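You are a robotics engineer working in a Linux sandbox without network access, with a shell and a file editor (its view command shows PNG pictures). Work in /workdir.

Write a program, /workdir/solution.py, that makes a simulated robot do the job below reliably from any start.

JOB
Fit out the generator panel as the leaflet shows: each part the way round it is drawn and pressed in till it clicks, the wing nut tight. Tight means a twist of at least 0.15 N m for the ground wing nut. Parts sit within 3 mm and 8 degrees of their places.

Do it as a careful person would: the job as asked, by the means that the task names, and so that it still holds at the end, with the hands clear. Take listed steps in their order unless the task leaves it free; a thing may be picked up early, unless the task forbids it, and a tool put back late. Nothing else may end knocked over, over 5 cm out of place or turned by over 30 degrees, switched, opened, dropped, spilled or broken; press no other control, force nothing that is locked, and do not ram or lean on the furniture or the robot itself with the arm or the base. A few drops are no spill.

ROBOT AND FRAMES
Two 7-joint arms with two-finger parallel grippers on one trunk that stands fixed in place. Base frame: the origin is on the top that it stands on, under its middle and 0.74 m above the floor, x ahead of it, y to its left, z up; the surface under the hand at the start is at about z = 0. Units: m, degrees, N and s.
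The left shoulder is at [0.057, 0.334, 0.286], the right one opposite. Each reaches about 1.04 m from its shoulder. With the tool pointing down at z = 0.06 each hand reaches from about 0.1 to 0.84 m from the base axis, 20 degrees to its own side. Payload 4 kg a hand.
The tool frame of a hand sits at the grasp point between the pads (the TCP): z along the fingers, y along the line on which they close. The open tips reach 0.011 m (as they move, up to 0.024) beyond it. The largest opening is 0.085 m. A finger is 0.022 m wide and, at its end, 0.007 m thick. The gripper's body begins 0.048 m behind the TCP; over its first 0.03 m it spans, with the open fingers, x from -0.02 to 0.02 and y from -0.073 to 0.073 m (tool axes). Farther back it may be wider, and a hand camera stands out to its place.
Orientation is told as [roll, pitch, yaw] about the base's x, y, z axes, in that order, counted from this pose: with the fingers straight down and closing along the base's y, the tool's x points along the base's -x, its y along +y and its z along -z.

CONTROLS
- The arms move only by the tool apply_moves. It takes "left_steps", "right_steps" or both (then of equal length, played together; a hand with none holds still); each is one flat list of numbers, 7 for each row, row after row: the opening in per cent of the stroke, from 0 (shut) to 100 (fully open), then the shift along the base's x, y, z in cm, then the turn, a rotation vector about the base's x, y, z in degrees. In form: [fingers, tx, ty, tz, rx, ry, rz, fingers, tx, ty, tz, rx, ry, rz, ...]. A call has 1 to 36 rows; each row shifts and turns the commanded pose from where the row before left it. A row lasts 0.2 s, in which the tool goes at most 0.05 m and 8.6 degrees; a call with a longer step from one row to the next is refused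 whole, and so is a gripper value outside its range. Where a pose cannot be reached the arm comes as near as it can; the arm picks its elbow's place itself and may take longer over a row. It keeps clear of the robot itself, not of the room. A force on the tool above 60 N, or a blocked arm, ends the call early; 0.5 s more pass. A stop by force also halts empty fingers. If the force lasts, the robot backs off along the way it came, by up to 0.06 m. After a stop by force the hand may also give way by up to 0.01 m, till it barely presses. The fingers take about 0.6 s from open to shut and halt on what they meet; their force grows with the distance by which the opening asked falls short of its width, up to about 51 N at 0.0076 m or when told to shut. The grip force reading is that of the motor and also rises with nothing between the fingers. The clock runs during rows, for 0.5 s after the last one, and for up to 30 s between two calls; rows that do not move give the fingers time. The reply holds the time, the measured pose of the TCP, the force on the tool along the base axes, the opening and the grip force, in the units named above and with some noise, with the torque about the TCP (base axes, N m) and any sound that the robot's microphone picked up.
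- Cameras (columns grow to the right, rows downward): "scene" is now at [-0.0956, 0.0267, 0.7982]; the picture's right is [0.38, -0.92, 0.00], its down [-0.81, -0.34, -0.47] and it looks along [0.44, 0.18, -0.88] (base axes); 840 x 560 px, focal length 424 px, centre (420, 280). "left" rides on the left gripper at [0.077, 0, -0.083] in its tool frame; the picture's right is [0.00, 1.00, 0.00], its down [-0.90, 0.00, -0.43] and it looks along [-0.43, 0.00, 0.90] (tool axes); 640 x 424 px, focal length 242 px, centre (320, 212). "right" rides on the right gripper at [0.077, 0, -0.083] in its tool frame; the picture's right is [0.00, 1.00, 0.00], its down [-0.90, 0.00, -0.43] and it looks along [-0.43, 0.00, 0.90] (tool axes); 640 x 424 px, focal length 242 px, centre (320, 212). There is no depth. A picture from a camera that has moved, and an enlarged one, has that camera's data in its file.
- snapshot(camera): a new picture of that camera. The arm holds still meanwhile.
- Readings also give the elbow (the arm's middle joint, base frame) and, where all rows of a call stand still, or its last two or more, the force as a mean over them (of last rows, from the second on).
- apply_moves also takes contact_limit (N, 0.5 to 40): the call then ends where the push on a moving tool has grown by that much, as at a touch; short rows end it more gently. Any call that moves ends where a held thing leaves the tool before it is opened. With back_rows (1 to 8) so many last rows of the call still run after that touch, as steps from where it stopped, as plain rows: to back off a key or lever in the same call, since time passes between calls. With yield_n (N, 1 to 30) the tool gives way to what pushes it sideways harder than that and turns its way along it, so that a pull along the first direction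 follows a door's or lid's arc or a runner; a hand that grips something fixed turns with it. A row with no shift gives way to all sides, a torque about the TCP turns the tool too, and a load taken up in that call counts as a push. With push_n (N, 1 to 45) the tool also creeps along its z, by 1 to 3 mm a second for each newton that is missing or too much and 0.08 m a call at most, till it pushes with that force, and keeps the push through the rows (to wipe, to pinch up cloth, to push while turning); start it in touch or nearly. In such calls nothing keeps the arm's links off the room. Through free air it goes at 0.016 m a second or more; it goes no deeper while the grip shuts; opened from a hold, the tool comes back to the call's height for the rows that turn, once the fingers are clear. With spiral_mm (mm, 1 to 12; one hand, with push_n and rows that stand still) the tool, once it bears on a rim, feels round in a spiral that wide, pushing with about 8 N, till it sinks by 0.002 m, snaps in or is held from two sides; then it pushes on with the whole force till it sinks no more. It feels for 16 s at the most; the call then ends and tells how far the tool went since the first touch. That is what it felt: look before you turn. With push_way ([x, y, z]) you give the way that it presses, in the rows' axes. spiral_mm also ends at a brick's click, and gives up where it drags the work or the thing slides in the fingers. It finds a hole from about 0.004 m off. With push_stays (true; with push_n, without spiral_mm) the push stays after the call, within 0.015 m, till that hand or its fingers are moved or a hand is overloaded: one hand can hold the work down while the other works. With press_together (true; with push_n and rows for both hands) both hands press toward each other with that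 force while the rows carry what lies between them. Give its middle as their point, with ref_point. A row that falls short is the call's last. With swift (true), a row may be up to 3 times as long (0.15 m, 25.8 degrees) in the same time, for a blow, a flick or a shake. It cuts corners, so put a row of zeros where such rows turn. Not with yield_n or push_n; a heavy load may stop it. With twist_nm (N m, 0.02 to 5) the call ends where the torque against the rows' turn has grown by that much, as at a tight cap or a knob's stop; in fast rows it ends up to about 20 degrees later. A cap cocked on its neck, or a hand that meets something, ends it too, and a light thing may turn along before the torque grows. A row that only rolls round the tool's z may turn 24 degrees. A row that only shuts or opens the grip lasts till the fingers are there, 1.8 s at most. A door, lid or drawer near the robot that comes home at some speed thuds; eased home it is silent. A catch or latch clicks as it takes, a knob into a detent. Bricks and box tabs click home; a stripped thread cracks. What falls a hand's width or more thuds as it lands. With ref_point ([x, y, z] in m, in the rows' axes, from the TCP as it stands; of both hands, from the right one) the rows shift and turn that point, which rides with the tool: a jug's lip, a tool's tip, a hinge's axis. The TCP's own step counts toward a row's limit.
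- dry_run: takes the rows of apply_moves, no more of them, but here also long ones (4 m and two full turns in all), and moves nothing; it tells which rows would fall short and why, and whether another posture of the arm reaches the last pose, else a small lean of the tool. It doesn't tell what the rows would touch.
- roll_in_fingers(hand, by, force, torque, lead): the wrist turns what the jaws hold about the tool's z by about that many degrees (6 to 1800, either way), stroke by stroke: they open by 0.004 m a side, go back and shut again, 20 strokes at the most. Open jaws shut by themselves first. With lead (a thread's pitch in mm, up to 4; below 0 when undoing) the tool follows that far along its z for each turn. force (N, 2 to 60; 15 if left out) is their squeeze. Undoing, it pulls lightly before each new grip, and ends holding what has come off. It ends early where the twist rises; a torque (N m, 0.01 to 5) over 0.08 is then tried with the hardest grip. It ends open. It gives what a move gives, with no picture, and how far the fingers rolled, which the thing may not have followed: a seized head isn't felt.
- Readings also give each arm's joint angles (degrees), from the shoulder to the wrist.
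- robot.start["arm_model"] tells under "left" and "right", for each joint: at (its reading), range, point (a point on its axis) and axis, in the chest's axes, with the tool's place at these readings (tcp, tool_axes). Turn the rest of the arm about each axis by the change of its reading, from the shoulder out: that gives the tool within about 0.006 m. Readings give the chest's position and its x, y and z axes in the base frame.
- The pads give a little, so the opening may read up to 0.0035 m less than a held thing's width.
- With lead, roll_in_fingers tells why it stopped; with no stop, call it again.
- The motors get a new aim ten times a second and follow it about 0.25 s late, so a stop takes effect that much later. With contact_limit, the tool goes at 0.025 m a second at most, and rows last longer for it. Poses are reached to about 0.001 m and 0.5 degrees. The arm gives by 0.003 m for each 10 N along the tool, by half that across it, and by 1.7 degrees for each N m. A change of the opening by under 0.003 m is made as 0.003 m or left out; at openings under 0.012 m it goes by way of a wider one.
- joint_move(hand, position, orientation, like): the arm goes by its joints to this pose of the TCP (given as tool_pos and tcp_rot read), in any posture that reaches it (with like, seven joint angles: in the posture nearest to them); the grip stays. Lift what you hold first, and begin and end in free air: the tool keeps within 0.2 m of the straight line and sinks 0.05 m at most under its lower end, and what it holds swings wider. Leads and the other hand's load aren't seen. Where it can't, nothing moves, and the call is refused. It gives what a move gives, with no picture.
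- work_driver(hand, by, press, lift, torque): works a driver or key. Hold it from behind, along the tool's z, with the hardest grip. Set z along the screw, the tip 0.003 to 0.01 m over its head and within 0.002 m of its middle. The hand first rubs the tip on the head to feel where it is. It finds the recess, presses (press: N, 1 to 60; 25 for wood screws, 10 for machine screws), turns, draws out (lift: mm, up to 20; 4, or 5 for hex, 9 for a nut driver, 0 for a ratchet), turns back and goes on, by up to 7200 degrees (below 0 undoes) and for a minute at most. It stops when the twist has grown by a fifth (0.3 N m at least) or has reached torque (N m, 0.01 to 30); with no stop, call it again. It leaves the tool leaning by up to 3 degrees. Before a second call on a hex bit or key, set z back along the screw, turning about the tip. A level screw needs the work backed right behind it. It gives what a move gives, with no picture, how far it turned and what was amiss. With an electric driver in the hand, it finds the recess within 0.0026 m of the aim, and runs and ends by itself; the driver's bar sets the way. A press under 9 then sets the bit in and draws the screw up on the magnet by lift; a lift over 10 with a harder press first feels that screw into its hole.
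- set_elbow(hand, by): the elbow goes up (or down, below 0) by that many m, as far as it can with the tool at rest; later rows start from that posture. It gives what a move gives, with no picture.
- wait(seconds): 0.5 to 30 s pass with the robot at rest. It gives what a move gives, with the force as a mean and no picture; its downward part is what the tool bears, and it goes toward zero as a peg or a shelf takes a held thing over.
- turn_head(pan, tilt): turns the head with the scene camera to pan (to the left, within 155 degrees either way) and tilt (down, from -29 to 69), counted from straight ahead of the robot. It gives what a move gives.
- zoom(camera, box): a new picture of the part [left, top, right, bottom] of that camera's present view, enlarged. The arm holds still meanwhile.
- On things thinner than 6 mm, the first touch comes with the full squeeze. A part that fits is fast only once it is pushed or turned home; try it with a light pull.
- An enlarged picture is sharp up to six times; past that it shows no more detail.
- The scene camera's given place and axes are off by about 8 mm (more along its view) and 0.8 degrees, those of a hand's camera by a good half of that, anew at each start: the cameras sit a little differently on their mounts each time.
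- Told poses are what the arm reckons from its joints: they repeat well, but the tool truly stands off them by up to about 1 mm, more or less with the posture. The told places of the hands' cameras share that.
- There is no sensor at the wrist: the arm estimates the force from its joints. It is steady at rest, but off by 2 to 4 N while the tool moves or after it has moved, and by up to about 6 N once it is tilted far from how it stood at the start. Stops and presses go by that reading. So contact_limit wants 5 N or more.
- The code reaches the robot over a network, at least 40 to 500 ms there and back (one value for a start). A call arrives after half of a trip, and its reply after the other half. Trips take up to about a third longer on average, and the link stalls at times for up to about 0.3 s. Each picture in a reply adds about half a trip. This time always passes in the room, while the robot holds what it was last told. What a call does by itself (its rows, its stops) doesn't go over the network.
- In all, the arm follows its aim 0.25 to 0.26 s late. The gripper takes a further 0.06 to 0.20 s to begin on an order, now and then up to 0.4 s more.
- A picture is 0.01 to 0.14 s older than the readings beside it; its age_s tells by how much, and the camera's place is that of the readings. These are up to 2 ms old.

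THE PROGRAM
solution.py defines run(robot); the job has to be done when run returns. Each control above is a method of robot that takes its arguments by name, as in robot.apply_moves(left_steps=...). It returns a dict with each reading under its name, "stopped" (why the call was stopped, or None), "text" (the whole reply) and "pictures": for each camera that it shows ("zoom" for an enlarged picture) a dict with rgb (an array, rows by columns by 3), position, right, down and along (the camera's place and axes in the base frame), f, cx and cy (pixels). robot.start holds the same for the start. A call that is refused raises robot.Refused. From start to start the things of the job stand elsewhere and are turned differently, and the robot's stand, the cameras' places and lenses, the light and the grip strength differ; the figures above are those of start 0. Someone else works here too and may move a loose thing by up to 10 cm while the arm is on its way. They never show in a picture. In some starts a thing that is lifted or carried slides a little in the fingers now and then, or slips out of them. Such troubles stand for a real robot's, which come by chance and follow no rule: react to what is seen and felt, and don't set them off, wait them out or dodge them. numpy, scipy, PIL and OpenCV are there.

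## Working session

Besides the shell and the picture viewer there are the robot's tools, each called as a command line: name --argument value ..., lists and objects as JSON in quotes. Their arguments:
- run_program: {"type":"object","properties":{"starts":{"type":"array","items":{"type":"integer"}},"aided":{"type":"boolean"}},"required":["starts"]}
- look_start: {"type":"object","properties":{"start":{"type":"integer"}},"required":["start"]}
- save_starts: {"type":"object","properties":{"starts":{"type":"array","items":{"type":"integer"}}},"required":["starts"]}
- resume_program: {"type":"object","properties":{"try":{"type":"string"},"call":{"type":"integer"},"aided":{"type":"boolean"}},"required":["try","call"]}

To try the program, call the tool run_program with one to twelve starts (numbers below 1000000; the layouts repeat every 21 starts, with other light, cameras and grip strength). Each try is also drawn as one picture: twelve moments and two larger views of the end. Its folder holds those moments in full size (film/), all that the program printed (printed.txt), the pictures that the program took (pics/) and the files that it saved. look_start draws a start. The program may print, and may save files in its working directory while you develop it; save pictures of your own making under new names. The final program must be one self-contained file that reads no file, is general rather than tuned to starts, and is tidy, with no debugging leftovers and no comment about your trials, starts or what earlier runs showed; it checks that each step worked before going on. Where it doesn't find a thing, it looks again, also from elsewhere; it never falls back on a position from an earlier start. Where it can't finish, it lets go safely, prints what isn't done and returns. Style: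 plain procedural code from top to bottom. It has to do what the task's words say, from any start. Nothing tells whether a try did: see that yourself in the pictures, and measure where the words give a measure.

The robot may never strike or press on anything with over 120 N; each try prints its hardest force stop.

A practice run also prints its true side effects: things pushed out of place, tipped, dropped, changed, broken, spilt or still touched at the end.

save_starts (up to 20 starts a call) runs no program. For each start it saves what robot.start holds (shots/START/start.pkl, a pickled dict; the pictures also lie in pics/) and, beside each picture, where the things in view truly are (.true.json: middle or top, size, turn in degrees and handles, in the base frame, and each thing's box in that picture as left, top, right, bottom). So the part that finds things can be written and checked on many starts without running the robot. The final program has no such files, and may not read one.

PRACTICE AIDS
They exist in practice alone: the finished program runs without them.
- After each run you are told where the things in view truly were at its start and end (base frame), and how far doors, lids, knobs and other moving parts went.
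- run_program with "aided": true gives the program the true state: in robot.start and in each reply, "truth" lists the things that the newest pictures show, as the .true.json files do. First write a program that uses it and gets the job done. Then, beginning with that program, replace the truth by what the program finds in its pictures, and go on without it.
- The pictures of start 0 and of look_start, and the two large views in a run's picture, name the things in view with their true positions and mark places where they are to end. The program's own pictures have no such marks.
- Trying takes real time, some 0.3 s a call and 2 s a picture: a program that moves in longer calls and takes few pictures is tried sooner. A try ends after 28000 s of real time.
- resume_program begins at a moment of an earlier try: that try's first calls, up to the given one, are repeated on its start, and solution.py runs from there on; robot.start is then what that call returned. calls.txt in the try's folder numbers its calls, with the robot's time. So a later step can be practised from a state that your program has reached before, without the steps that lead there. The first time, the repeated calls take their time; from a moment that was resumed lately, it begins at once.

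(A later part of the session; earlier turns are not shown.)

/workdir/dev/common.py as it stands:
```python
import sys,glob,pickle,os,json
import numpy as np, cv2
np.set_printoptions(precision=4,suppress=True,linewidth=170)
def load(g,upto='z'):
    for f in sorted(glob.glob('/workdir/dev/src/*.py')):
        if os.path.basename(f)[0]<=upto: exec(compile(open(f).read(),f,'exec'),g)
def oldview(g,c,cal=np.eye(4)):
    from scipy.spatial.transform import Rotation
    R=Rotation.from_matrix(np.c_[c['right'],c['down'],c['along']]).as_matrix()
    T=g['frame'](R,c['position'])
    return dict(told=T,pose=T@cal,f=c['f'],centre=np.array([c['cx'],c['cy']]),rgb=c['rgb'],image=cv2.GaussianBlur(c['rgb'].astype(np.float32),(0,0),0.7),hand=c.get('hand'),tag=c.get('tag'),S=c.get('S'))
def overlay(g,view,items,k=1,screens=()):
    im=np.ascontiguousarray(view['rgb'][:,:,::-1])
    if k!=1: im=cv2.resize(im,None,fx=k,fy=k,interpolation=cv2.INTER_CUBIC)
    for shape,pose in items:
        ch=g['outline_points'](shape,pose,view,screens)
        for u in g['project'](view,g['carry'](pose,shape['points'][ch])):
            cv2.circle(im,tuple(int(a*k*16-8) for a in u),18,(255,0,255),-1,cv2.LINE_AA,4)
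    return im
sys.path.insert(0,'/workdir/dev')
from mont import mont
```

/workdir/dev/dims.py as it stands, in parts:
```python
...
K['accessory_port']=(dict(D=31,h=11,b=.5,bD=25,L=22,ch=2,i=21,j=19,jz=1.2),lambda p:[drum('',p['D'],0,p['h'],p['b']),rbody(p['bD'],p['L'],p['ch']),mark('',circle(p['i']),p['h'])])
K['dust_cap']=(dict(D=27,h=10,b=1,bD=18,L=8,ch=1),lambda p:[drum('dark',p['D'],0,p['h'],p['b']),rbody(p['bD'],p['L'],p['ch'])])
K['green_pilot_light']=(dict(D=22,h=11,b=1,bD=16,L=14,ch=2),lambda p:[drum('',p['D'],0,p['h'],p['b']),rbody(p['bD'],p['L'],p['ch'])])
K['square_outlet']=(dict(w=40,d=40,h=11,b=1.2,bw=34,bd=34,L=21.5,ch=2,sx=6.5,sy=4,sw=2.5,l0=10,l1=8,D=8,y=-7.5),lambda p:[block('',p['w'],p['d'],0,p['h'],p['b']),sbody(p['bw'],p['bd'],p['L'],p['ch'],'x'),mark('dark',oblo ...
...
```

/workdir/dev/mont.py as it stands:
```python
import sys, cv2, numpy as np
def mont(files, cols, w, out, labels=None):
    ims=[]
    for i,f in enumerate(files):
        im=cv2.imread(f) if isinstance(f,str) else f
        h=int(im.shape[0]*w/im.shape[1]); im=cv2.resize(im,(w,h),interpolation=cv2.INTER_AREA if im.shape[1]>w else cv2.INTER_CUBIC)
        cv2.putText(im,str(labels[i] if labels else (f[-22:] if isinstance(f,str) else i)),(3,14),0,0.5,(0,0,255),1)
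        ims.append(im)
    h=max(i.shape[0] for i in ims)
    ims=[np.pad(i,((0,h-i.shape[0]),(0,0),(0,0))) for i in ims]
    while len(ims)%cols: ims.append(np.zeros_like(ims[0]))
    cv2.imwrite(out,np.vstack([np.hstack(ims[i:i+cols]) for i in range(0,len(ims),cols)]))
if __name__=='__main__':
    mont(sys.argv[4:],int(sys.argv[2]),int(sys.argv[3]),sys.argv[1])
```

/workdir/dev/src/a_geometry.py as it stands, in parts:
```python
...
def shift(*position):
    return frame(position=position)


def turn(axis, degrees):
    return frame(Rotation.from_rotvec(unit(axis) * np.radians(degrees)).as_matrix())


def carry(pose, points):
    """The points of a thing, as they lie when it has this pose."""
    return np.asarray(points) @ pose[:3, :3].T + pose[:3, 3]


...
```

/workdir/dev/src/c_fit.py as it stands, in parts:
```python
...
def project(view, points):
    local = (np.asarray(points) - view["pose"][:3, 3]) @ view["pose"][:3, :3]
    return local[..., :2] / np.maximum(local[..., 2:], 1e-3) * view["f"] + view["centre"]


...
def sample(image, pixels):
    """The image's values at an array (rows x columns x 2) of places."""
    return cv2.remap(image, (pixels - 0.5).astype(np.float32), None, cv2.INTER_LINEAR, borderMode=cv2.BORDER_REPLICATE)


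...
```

View /workdir/tmp/a.png

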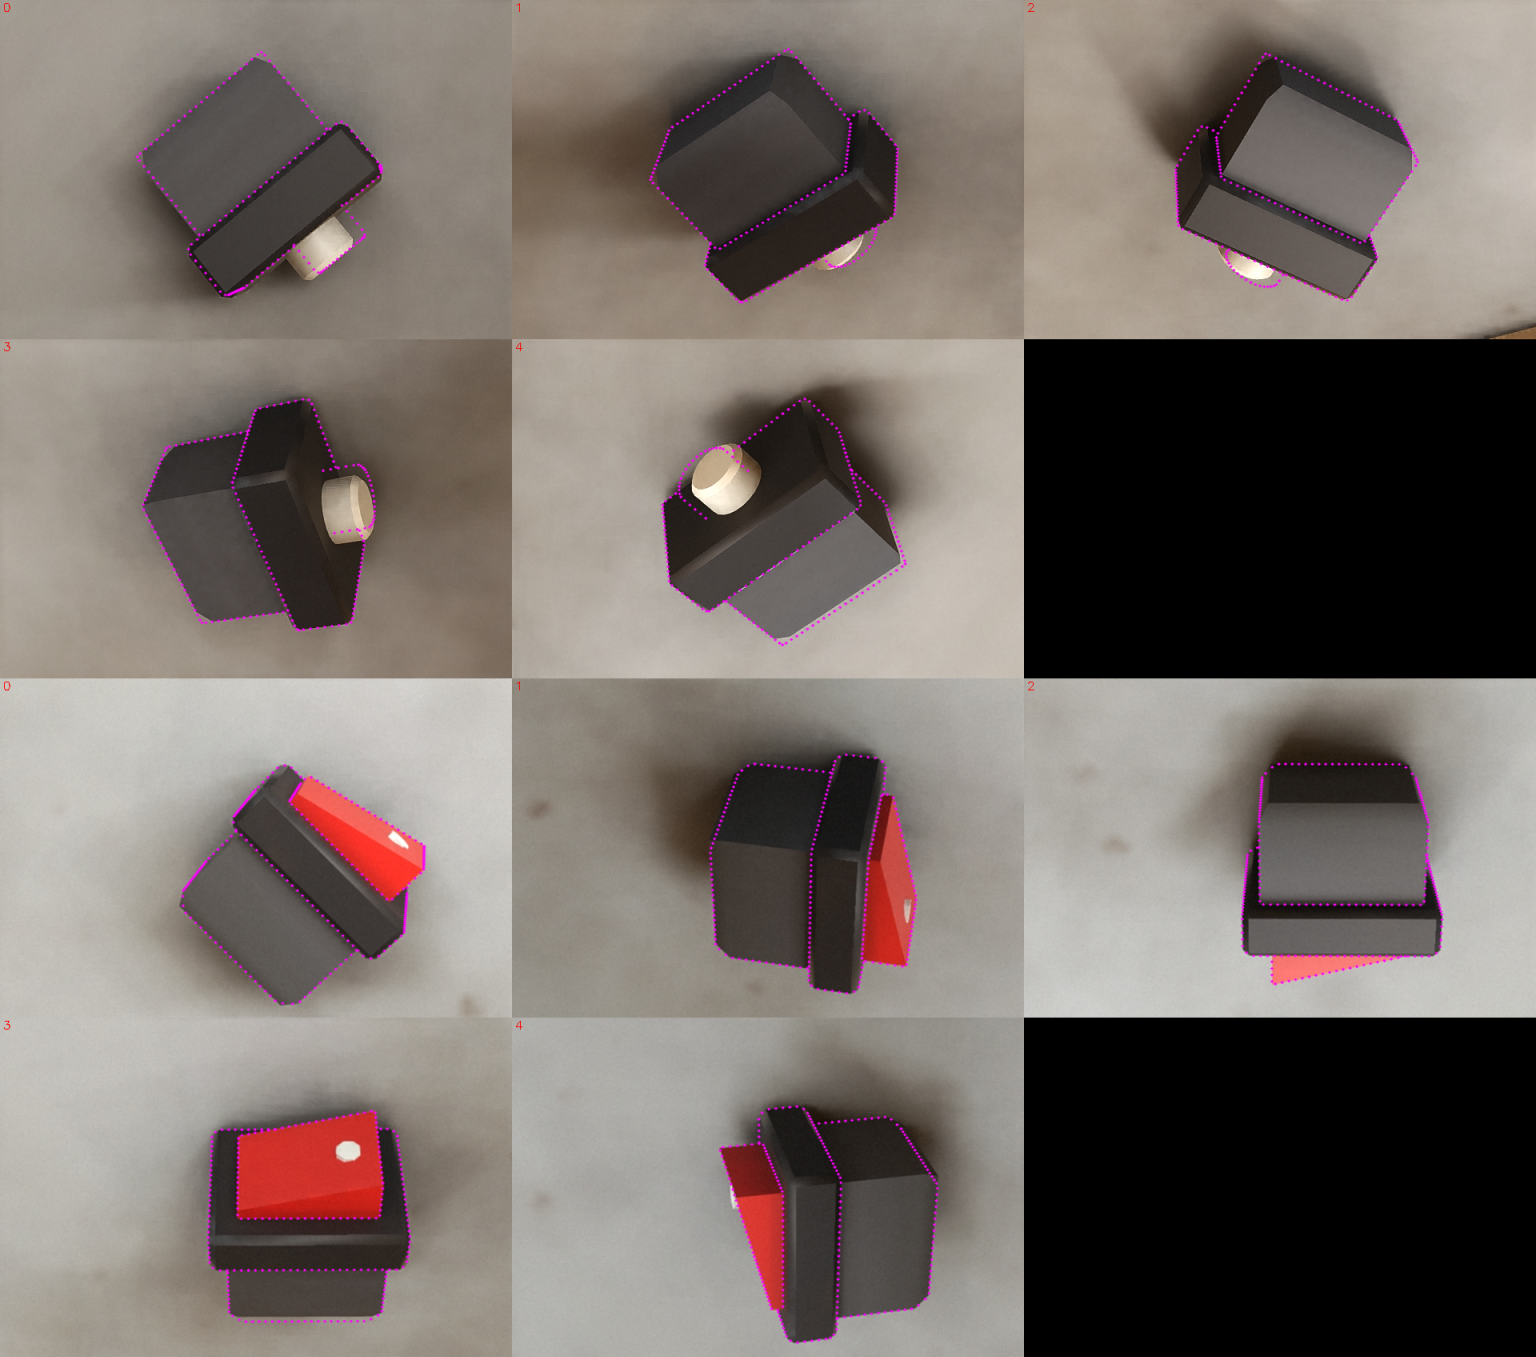

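```bash
cd /workdir; sed -i 's/D=10,y=2.5,H=17,b2=.8/D=11,y=0,H=17,b2=.8/; s/drum('"''"',p\['"'D'"'\],p\['"'h'"'\]-1/drum('"''"',p['"'D'"'],p['"'h'"']-1/' dev/dims.py; python3 dev/dims.py reset_breaker | sed 's/{.*}//'; ls runs/00[2-6]*/ runs/00[4-6]*/pics runs/008_start0 | head -120
```

```text
reset_breaker  1
   w=21.79(0.2) d=33.70(0.1) h=10.36(0.1) b=0.68(0.1) bw=16.39(0.3) bd=27.88(0.1) L=17.68(0.1) ch=0.36(0.2) D=11.12(0.1) y=-0.03(0.1) H=16.94(0.1) b2=1.37(0.1) med 0.45
   lowest -1.1975977629075374 lean 78.84834463422156 offs [-0.6  0.5  0.4  0.1  0.5  0.1 -0.5 -0.  -0.   1.  -0.  -0.3  0.1 -1.  -0.2]
runs/002_start1/:
pics

runs/004_start8/:
calls.txt
film
film.png
pics
printed.txt
solution.py

runs/004_start8/pics:
000_left.json
000_left.png
000_right.json
000_right.png
000_scene.json
000_scene.png

runs/005_start8/:
calls.txt
film
film.png
pics
printed.txt
solution.py

runs/005_start8/pics:
000_left.json
000_left.png
000_right.json
000_right.png
000_scene.json
000_scene.png
004_scene.json
004_scene.png
005_zoom.json
005_zoom.png
006_zoom.json
006_zoom.png

runs/006_start8/:
calls.txt
film
film.png
pics
printed.txt
solution.py

runs/006_start8/pics:
000_left.json
000_left.png
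000_right.json
000_right.png
000_scene.json
000_scene.png
004_scene.json
004_scene.png
005_zoom.json
005_zoom.png
006_zoom.json
006_zoom.png
007_zoom.json
007_zoom.png
008_zoom.json
008_zoom.png
009_zoom.json
009_zoom.png
010_zoom.json
010_zoom.png
011_zoom.json
011_zoom.png

runs/008_start0:
calls.txt
film
film.png
pics
printed.txt
solution.py
v001_panel_right1.pkl
v002_panel_right2.pkl
v003_panel_right3.pkl
v004_panel_right4.pkl
v005_panelz_right4.pkl
v006_panelz_right4.pkl
v007_panel_left0.pkl
v008_panelz_left0.pkl
v009_panelz_left0.pkl
v010_panel_left1.pkl
v011_panel_left2.pkl
v012_panel_left3.pkl
v013_panel_left4.pkl
v014_panelz_left4.pkl
v015_panelz_left4.pkl
v016_panel_left5.pkl
v017_panelz_left5.pkl
v018_panelz_left5.pkl
v019_hand_side.pkl
v020_hand_front.pkl
v021_hand_front100.pkl
v022_own100.pkl
v023_hand_front50.pkl
v024_own50.pkl
v025_hand_front0.pkl
v026_own0.pkl
v027_hand_side0.pkl
v028_mast.pkl
v029_mast.pkl
```

View /workdir/tmp/d_reset_breaker.png

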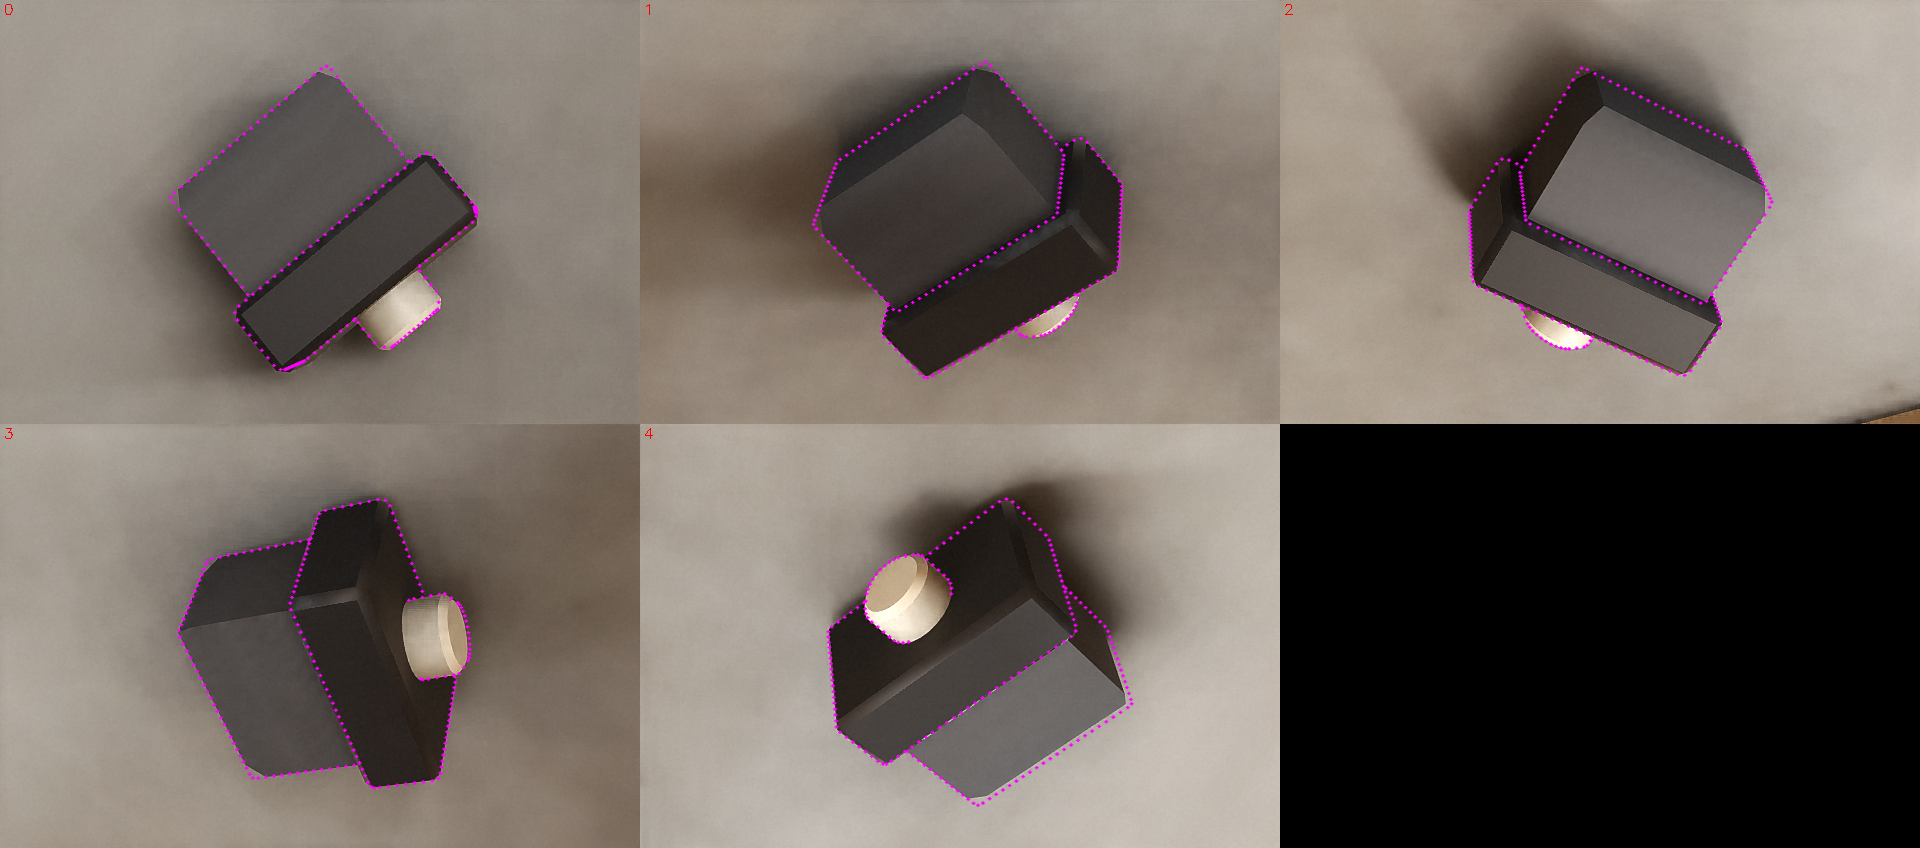

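```bash
cd /workdir; python3 dev/mont.py tmp/a.png 3 640 runs/006_start8/pics/00[6-9]_zoom.png runs/006_start8/pics/01[01]_zoom.png
```

```text
(no output)
```

View /workdir/tmp/a.png

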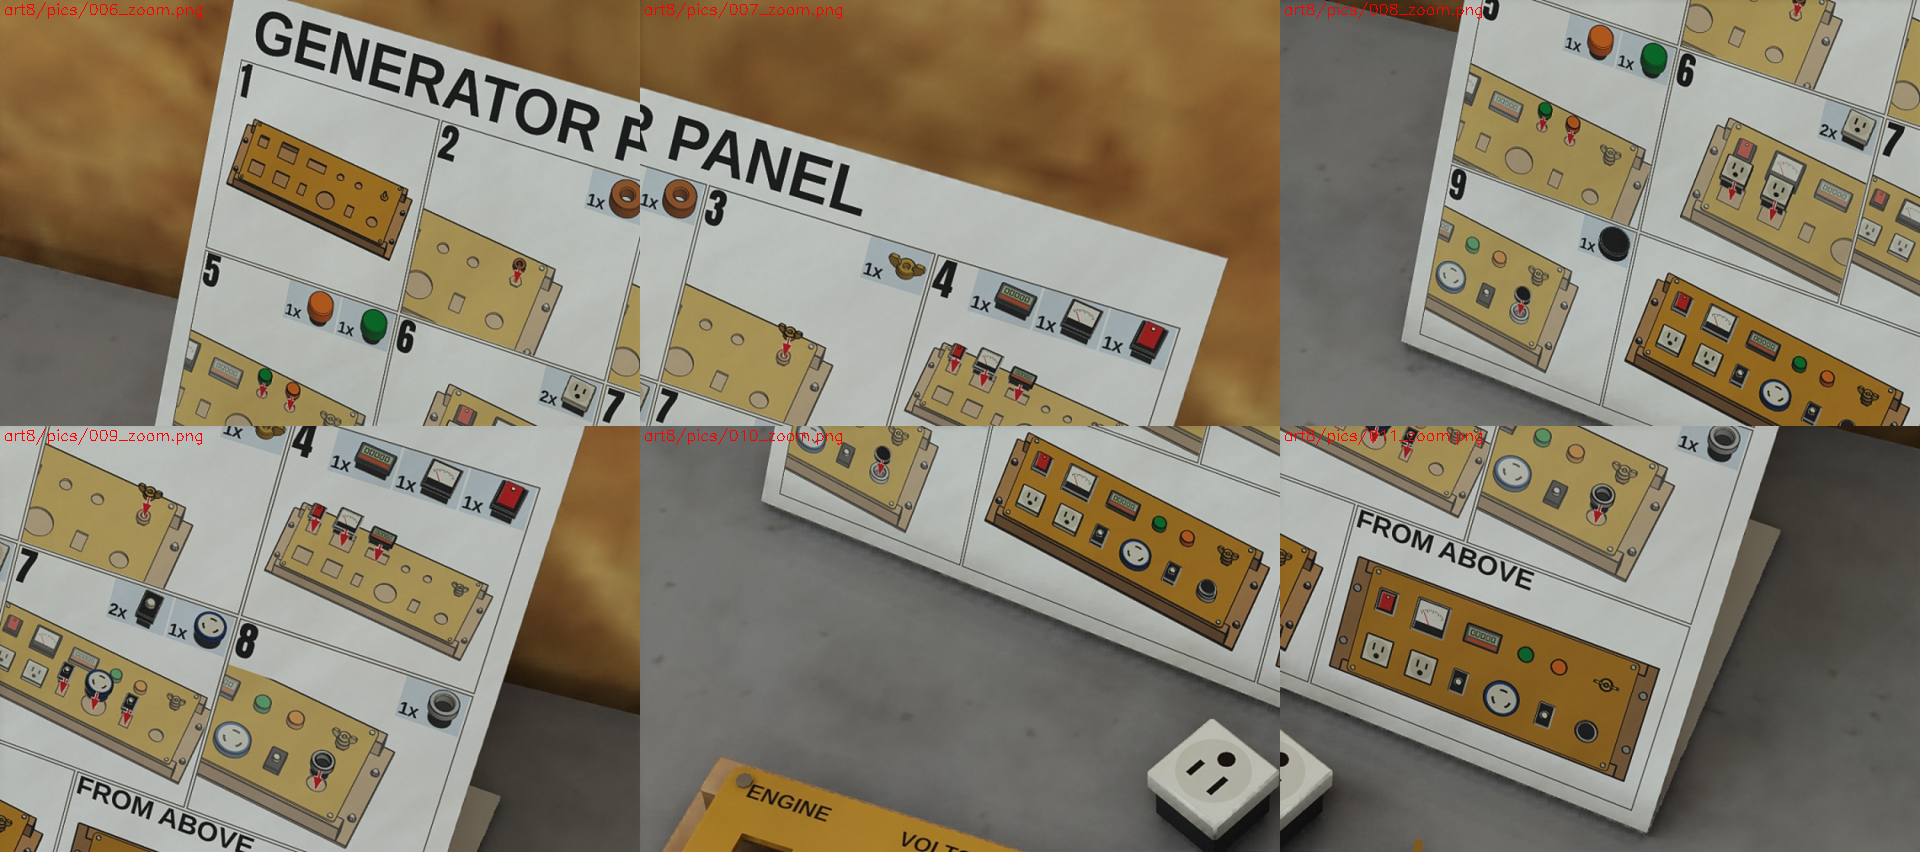

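```bash
cd /workdir; sed -i "s/dict(D=22,h=11,b=1,bD=16,L=14,ch=2)/dict(D=22,h=13,b=1.2,bD=16,L=12,ch=2)/; s/dict(D=27,h=10,b=1,bD=18,L=8,ch=1)/dict(D=27,h=11,b=1.2,bD=18,L=7,ch=1)/" dev/dims.py; python3 dev/dims.py green_pilot_light dust_cap | sed 's/{.*}//'; python3 -c "
import cv2,numpy as np
cv2.imwrite(f'tmp/a.png',cv2.resize(np.vstack([cv2.imread(f'tmp/d_{n}.png')[:424] for n in ['green_pilot_light','dust_cap','ground_wing_nut','accessory_port']]),None,fx=.7,fy=.7,interpolation=cv2.INTER_AREA))"
python3 - <<'EOF'
import json,pickle
s=pickle.load(open('/workdir/shots/3/start.pkl','rb'));print(s.keys())
for t in json.load(open('/workdir/shots/0/pics/000_scene.true.json'))['things'][13:]: print(t)
EOF
```

```text
green_pilot_light  0
   D=21.80(0.1) h=13.07(1.2) b=0.87(0.6) bD=15.90(0.2) L=12.20(1.1) ch=1.80(1.1) med 0.22
   lowest -0.34258493862541517 lean 0.06691492250612635 offs [-0.4  0.5  0.1  0.1 -0.1 -0.2 -0.3 -0.2  0.2  0.1 -0.1  0.   0.4 -0.1 -0.1]
dust_cap  0
   D=27.00(0.1) h=10.83(1.2) b=1.03(0.6) bD=17.97(1.3) L=6.91(1.2) ch=1.09(1.2) med 0.16
   lowest -0.6994888125075646 lean 0.07434321769883412 offs [-0.7  0.5  0.  -0.1  0.4 -0.1  0.8  0.1  0.1  0.  -0.9  0. ]
dict_keys(['stopped', 'text', 'clock', 'left_tool_pos', 'left_tcp_rot', 'left_contact_force', 'left_wrist_torque', 'left_finger_gap', 'left_finger_force', 'left_joint angles', 'left_elbow', 'right_tool_pos', 'right_tcp_rot', 'right_contact_force', 'right_wrist_torque', 'right_finger_gap', 'right_finger_force', 'right_joint angles', 'right_elbow', 'chest position', 'chest axes', 'head pan, tilt', 'pictures', 'arm_model'])
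{'name': 'ground wing nut', 'centre': [0.426, 0.119, 0.009], 'size': [0.034, 0.017, 0.017], 'yaw': 21.0, 'tilt': 0, 'foot_top_z': [0.0, 0.017], 'box': [469, 236, 477, 250]}
{'name': 'generator panel leaflet', 'centre': [0.632, 0.175, 0.133], 'size': [0.42, 0.193, 0.265], 'yaw': -88.0, 'tilt': 0, 'foot_top_z': [0.0, 0.265], 'box': [383, 34, 573, 227]}
```

View /workdir/tmp/a.png

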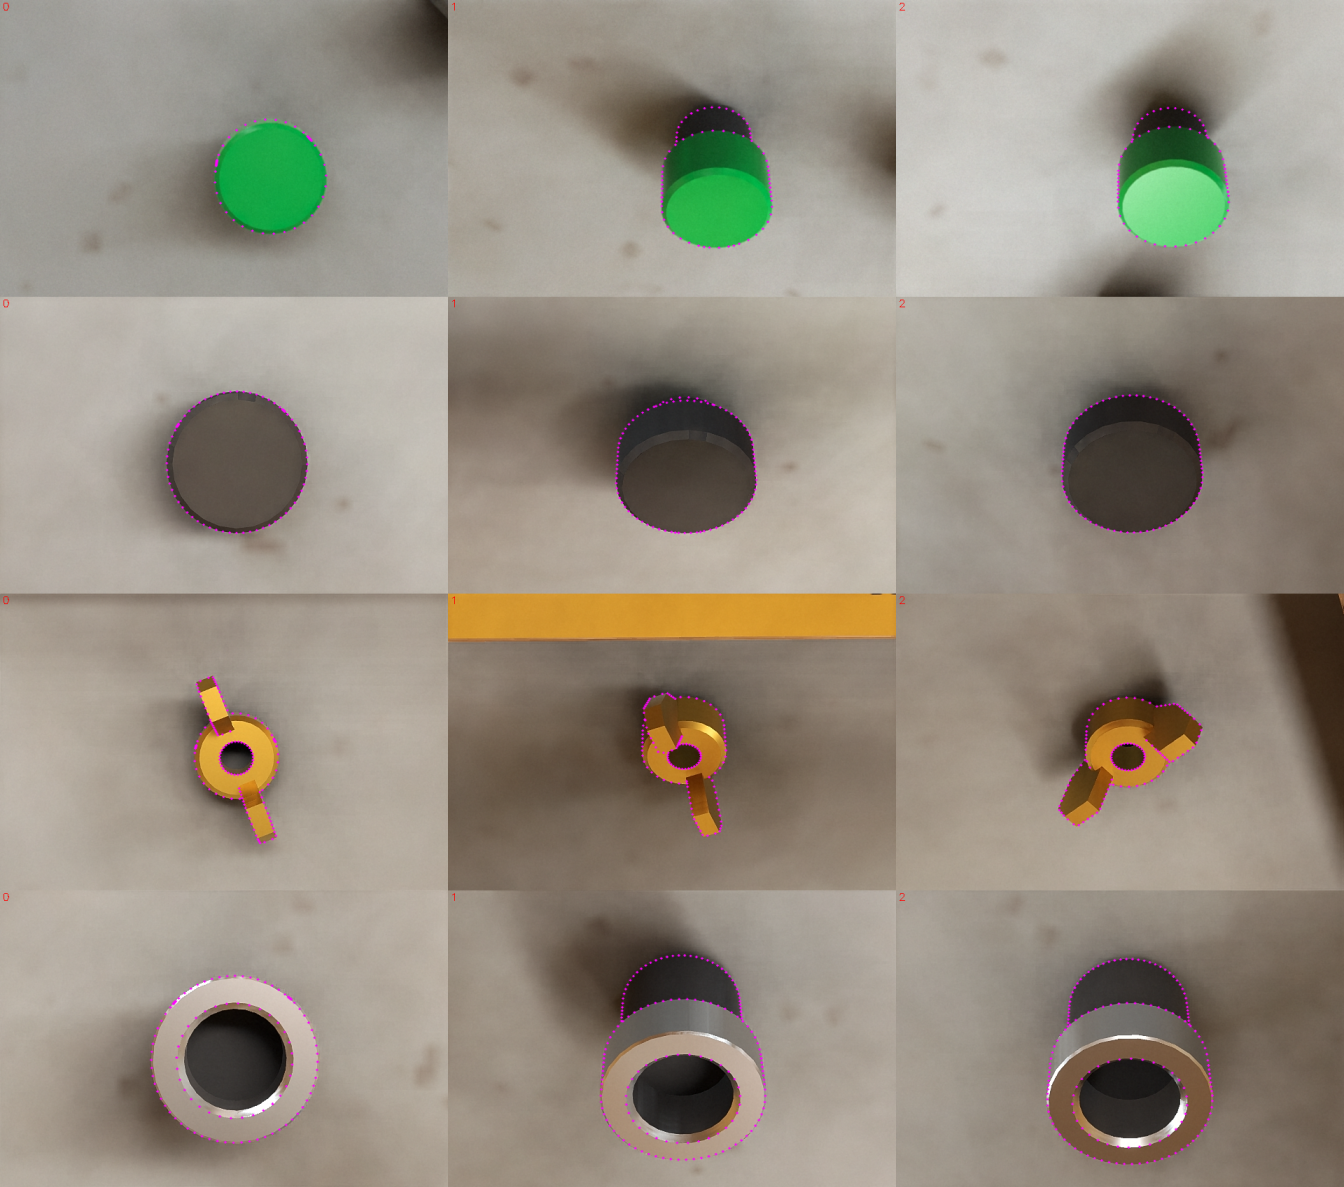

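```bash
cd /workdir; cat > dev/leaf.py <<'EOF'
from common import *
load(globals(),'c')
ims=[]
for s in range(21):
    st=pickle.load(open(f'shots/{s}/start.pkl','rb'));t=[t for t in json.load(open(f'shots/{s}/pics/000_scene.true.json'))['things'] if 'leaflet' in t['name']][0]
    T=shift(t['centre'][0],t['centre'][1],0)@turn(Z,t['yaw'])
    v=oldview(globals(),st['pictures']['scene'])
    u,w=np.meshgrid(np.linspace(-.23,.23,380),np.linspace(1.05,-.1,270))
    P=np.stack([u,-.0965*(1-w),.265*w],-1)
    ims.append(sample(v['rgb'],project(v,carry(T,P)))[:,:,::-1].copy())
mont(ims,5,380,'tmp/a.png')
EOF
python3 dev/leaf.py
```

```text
(no output)
```

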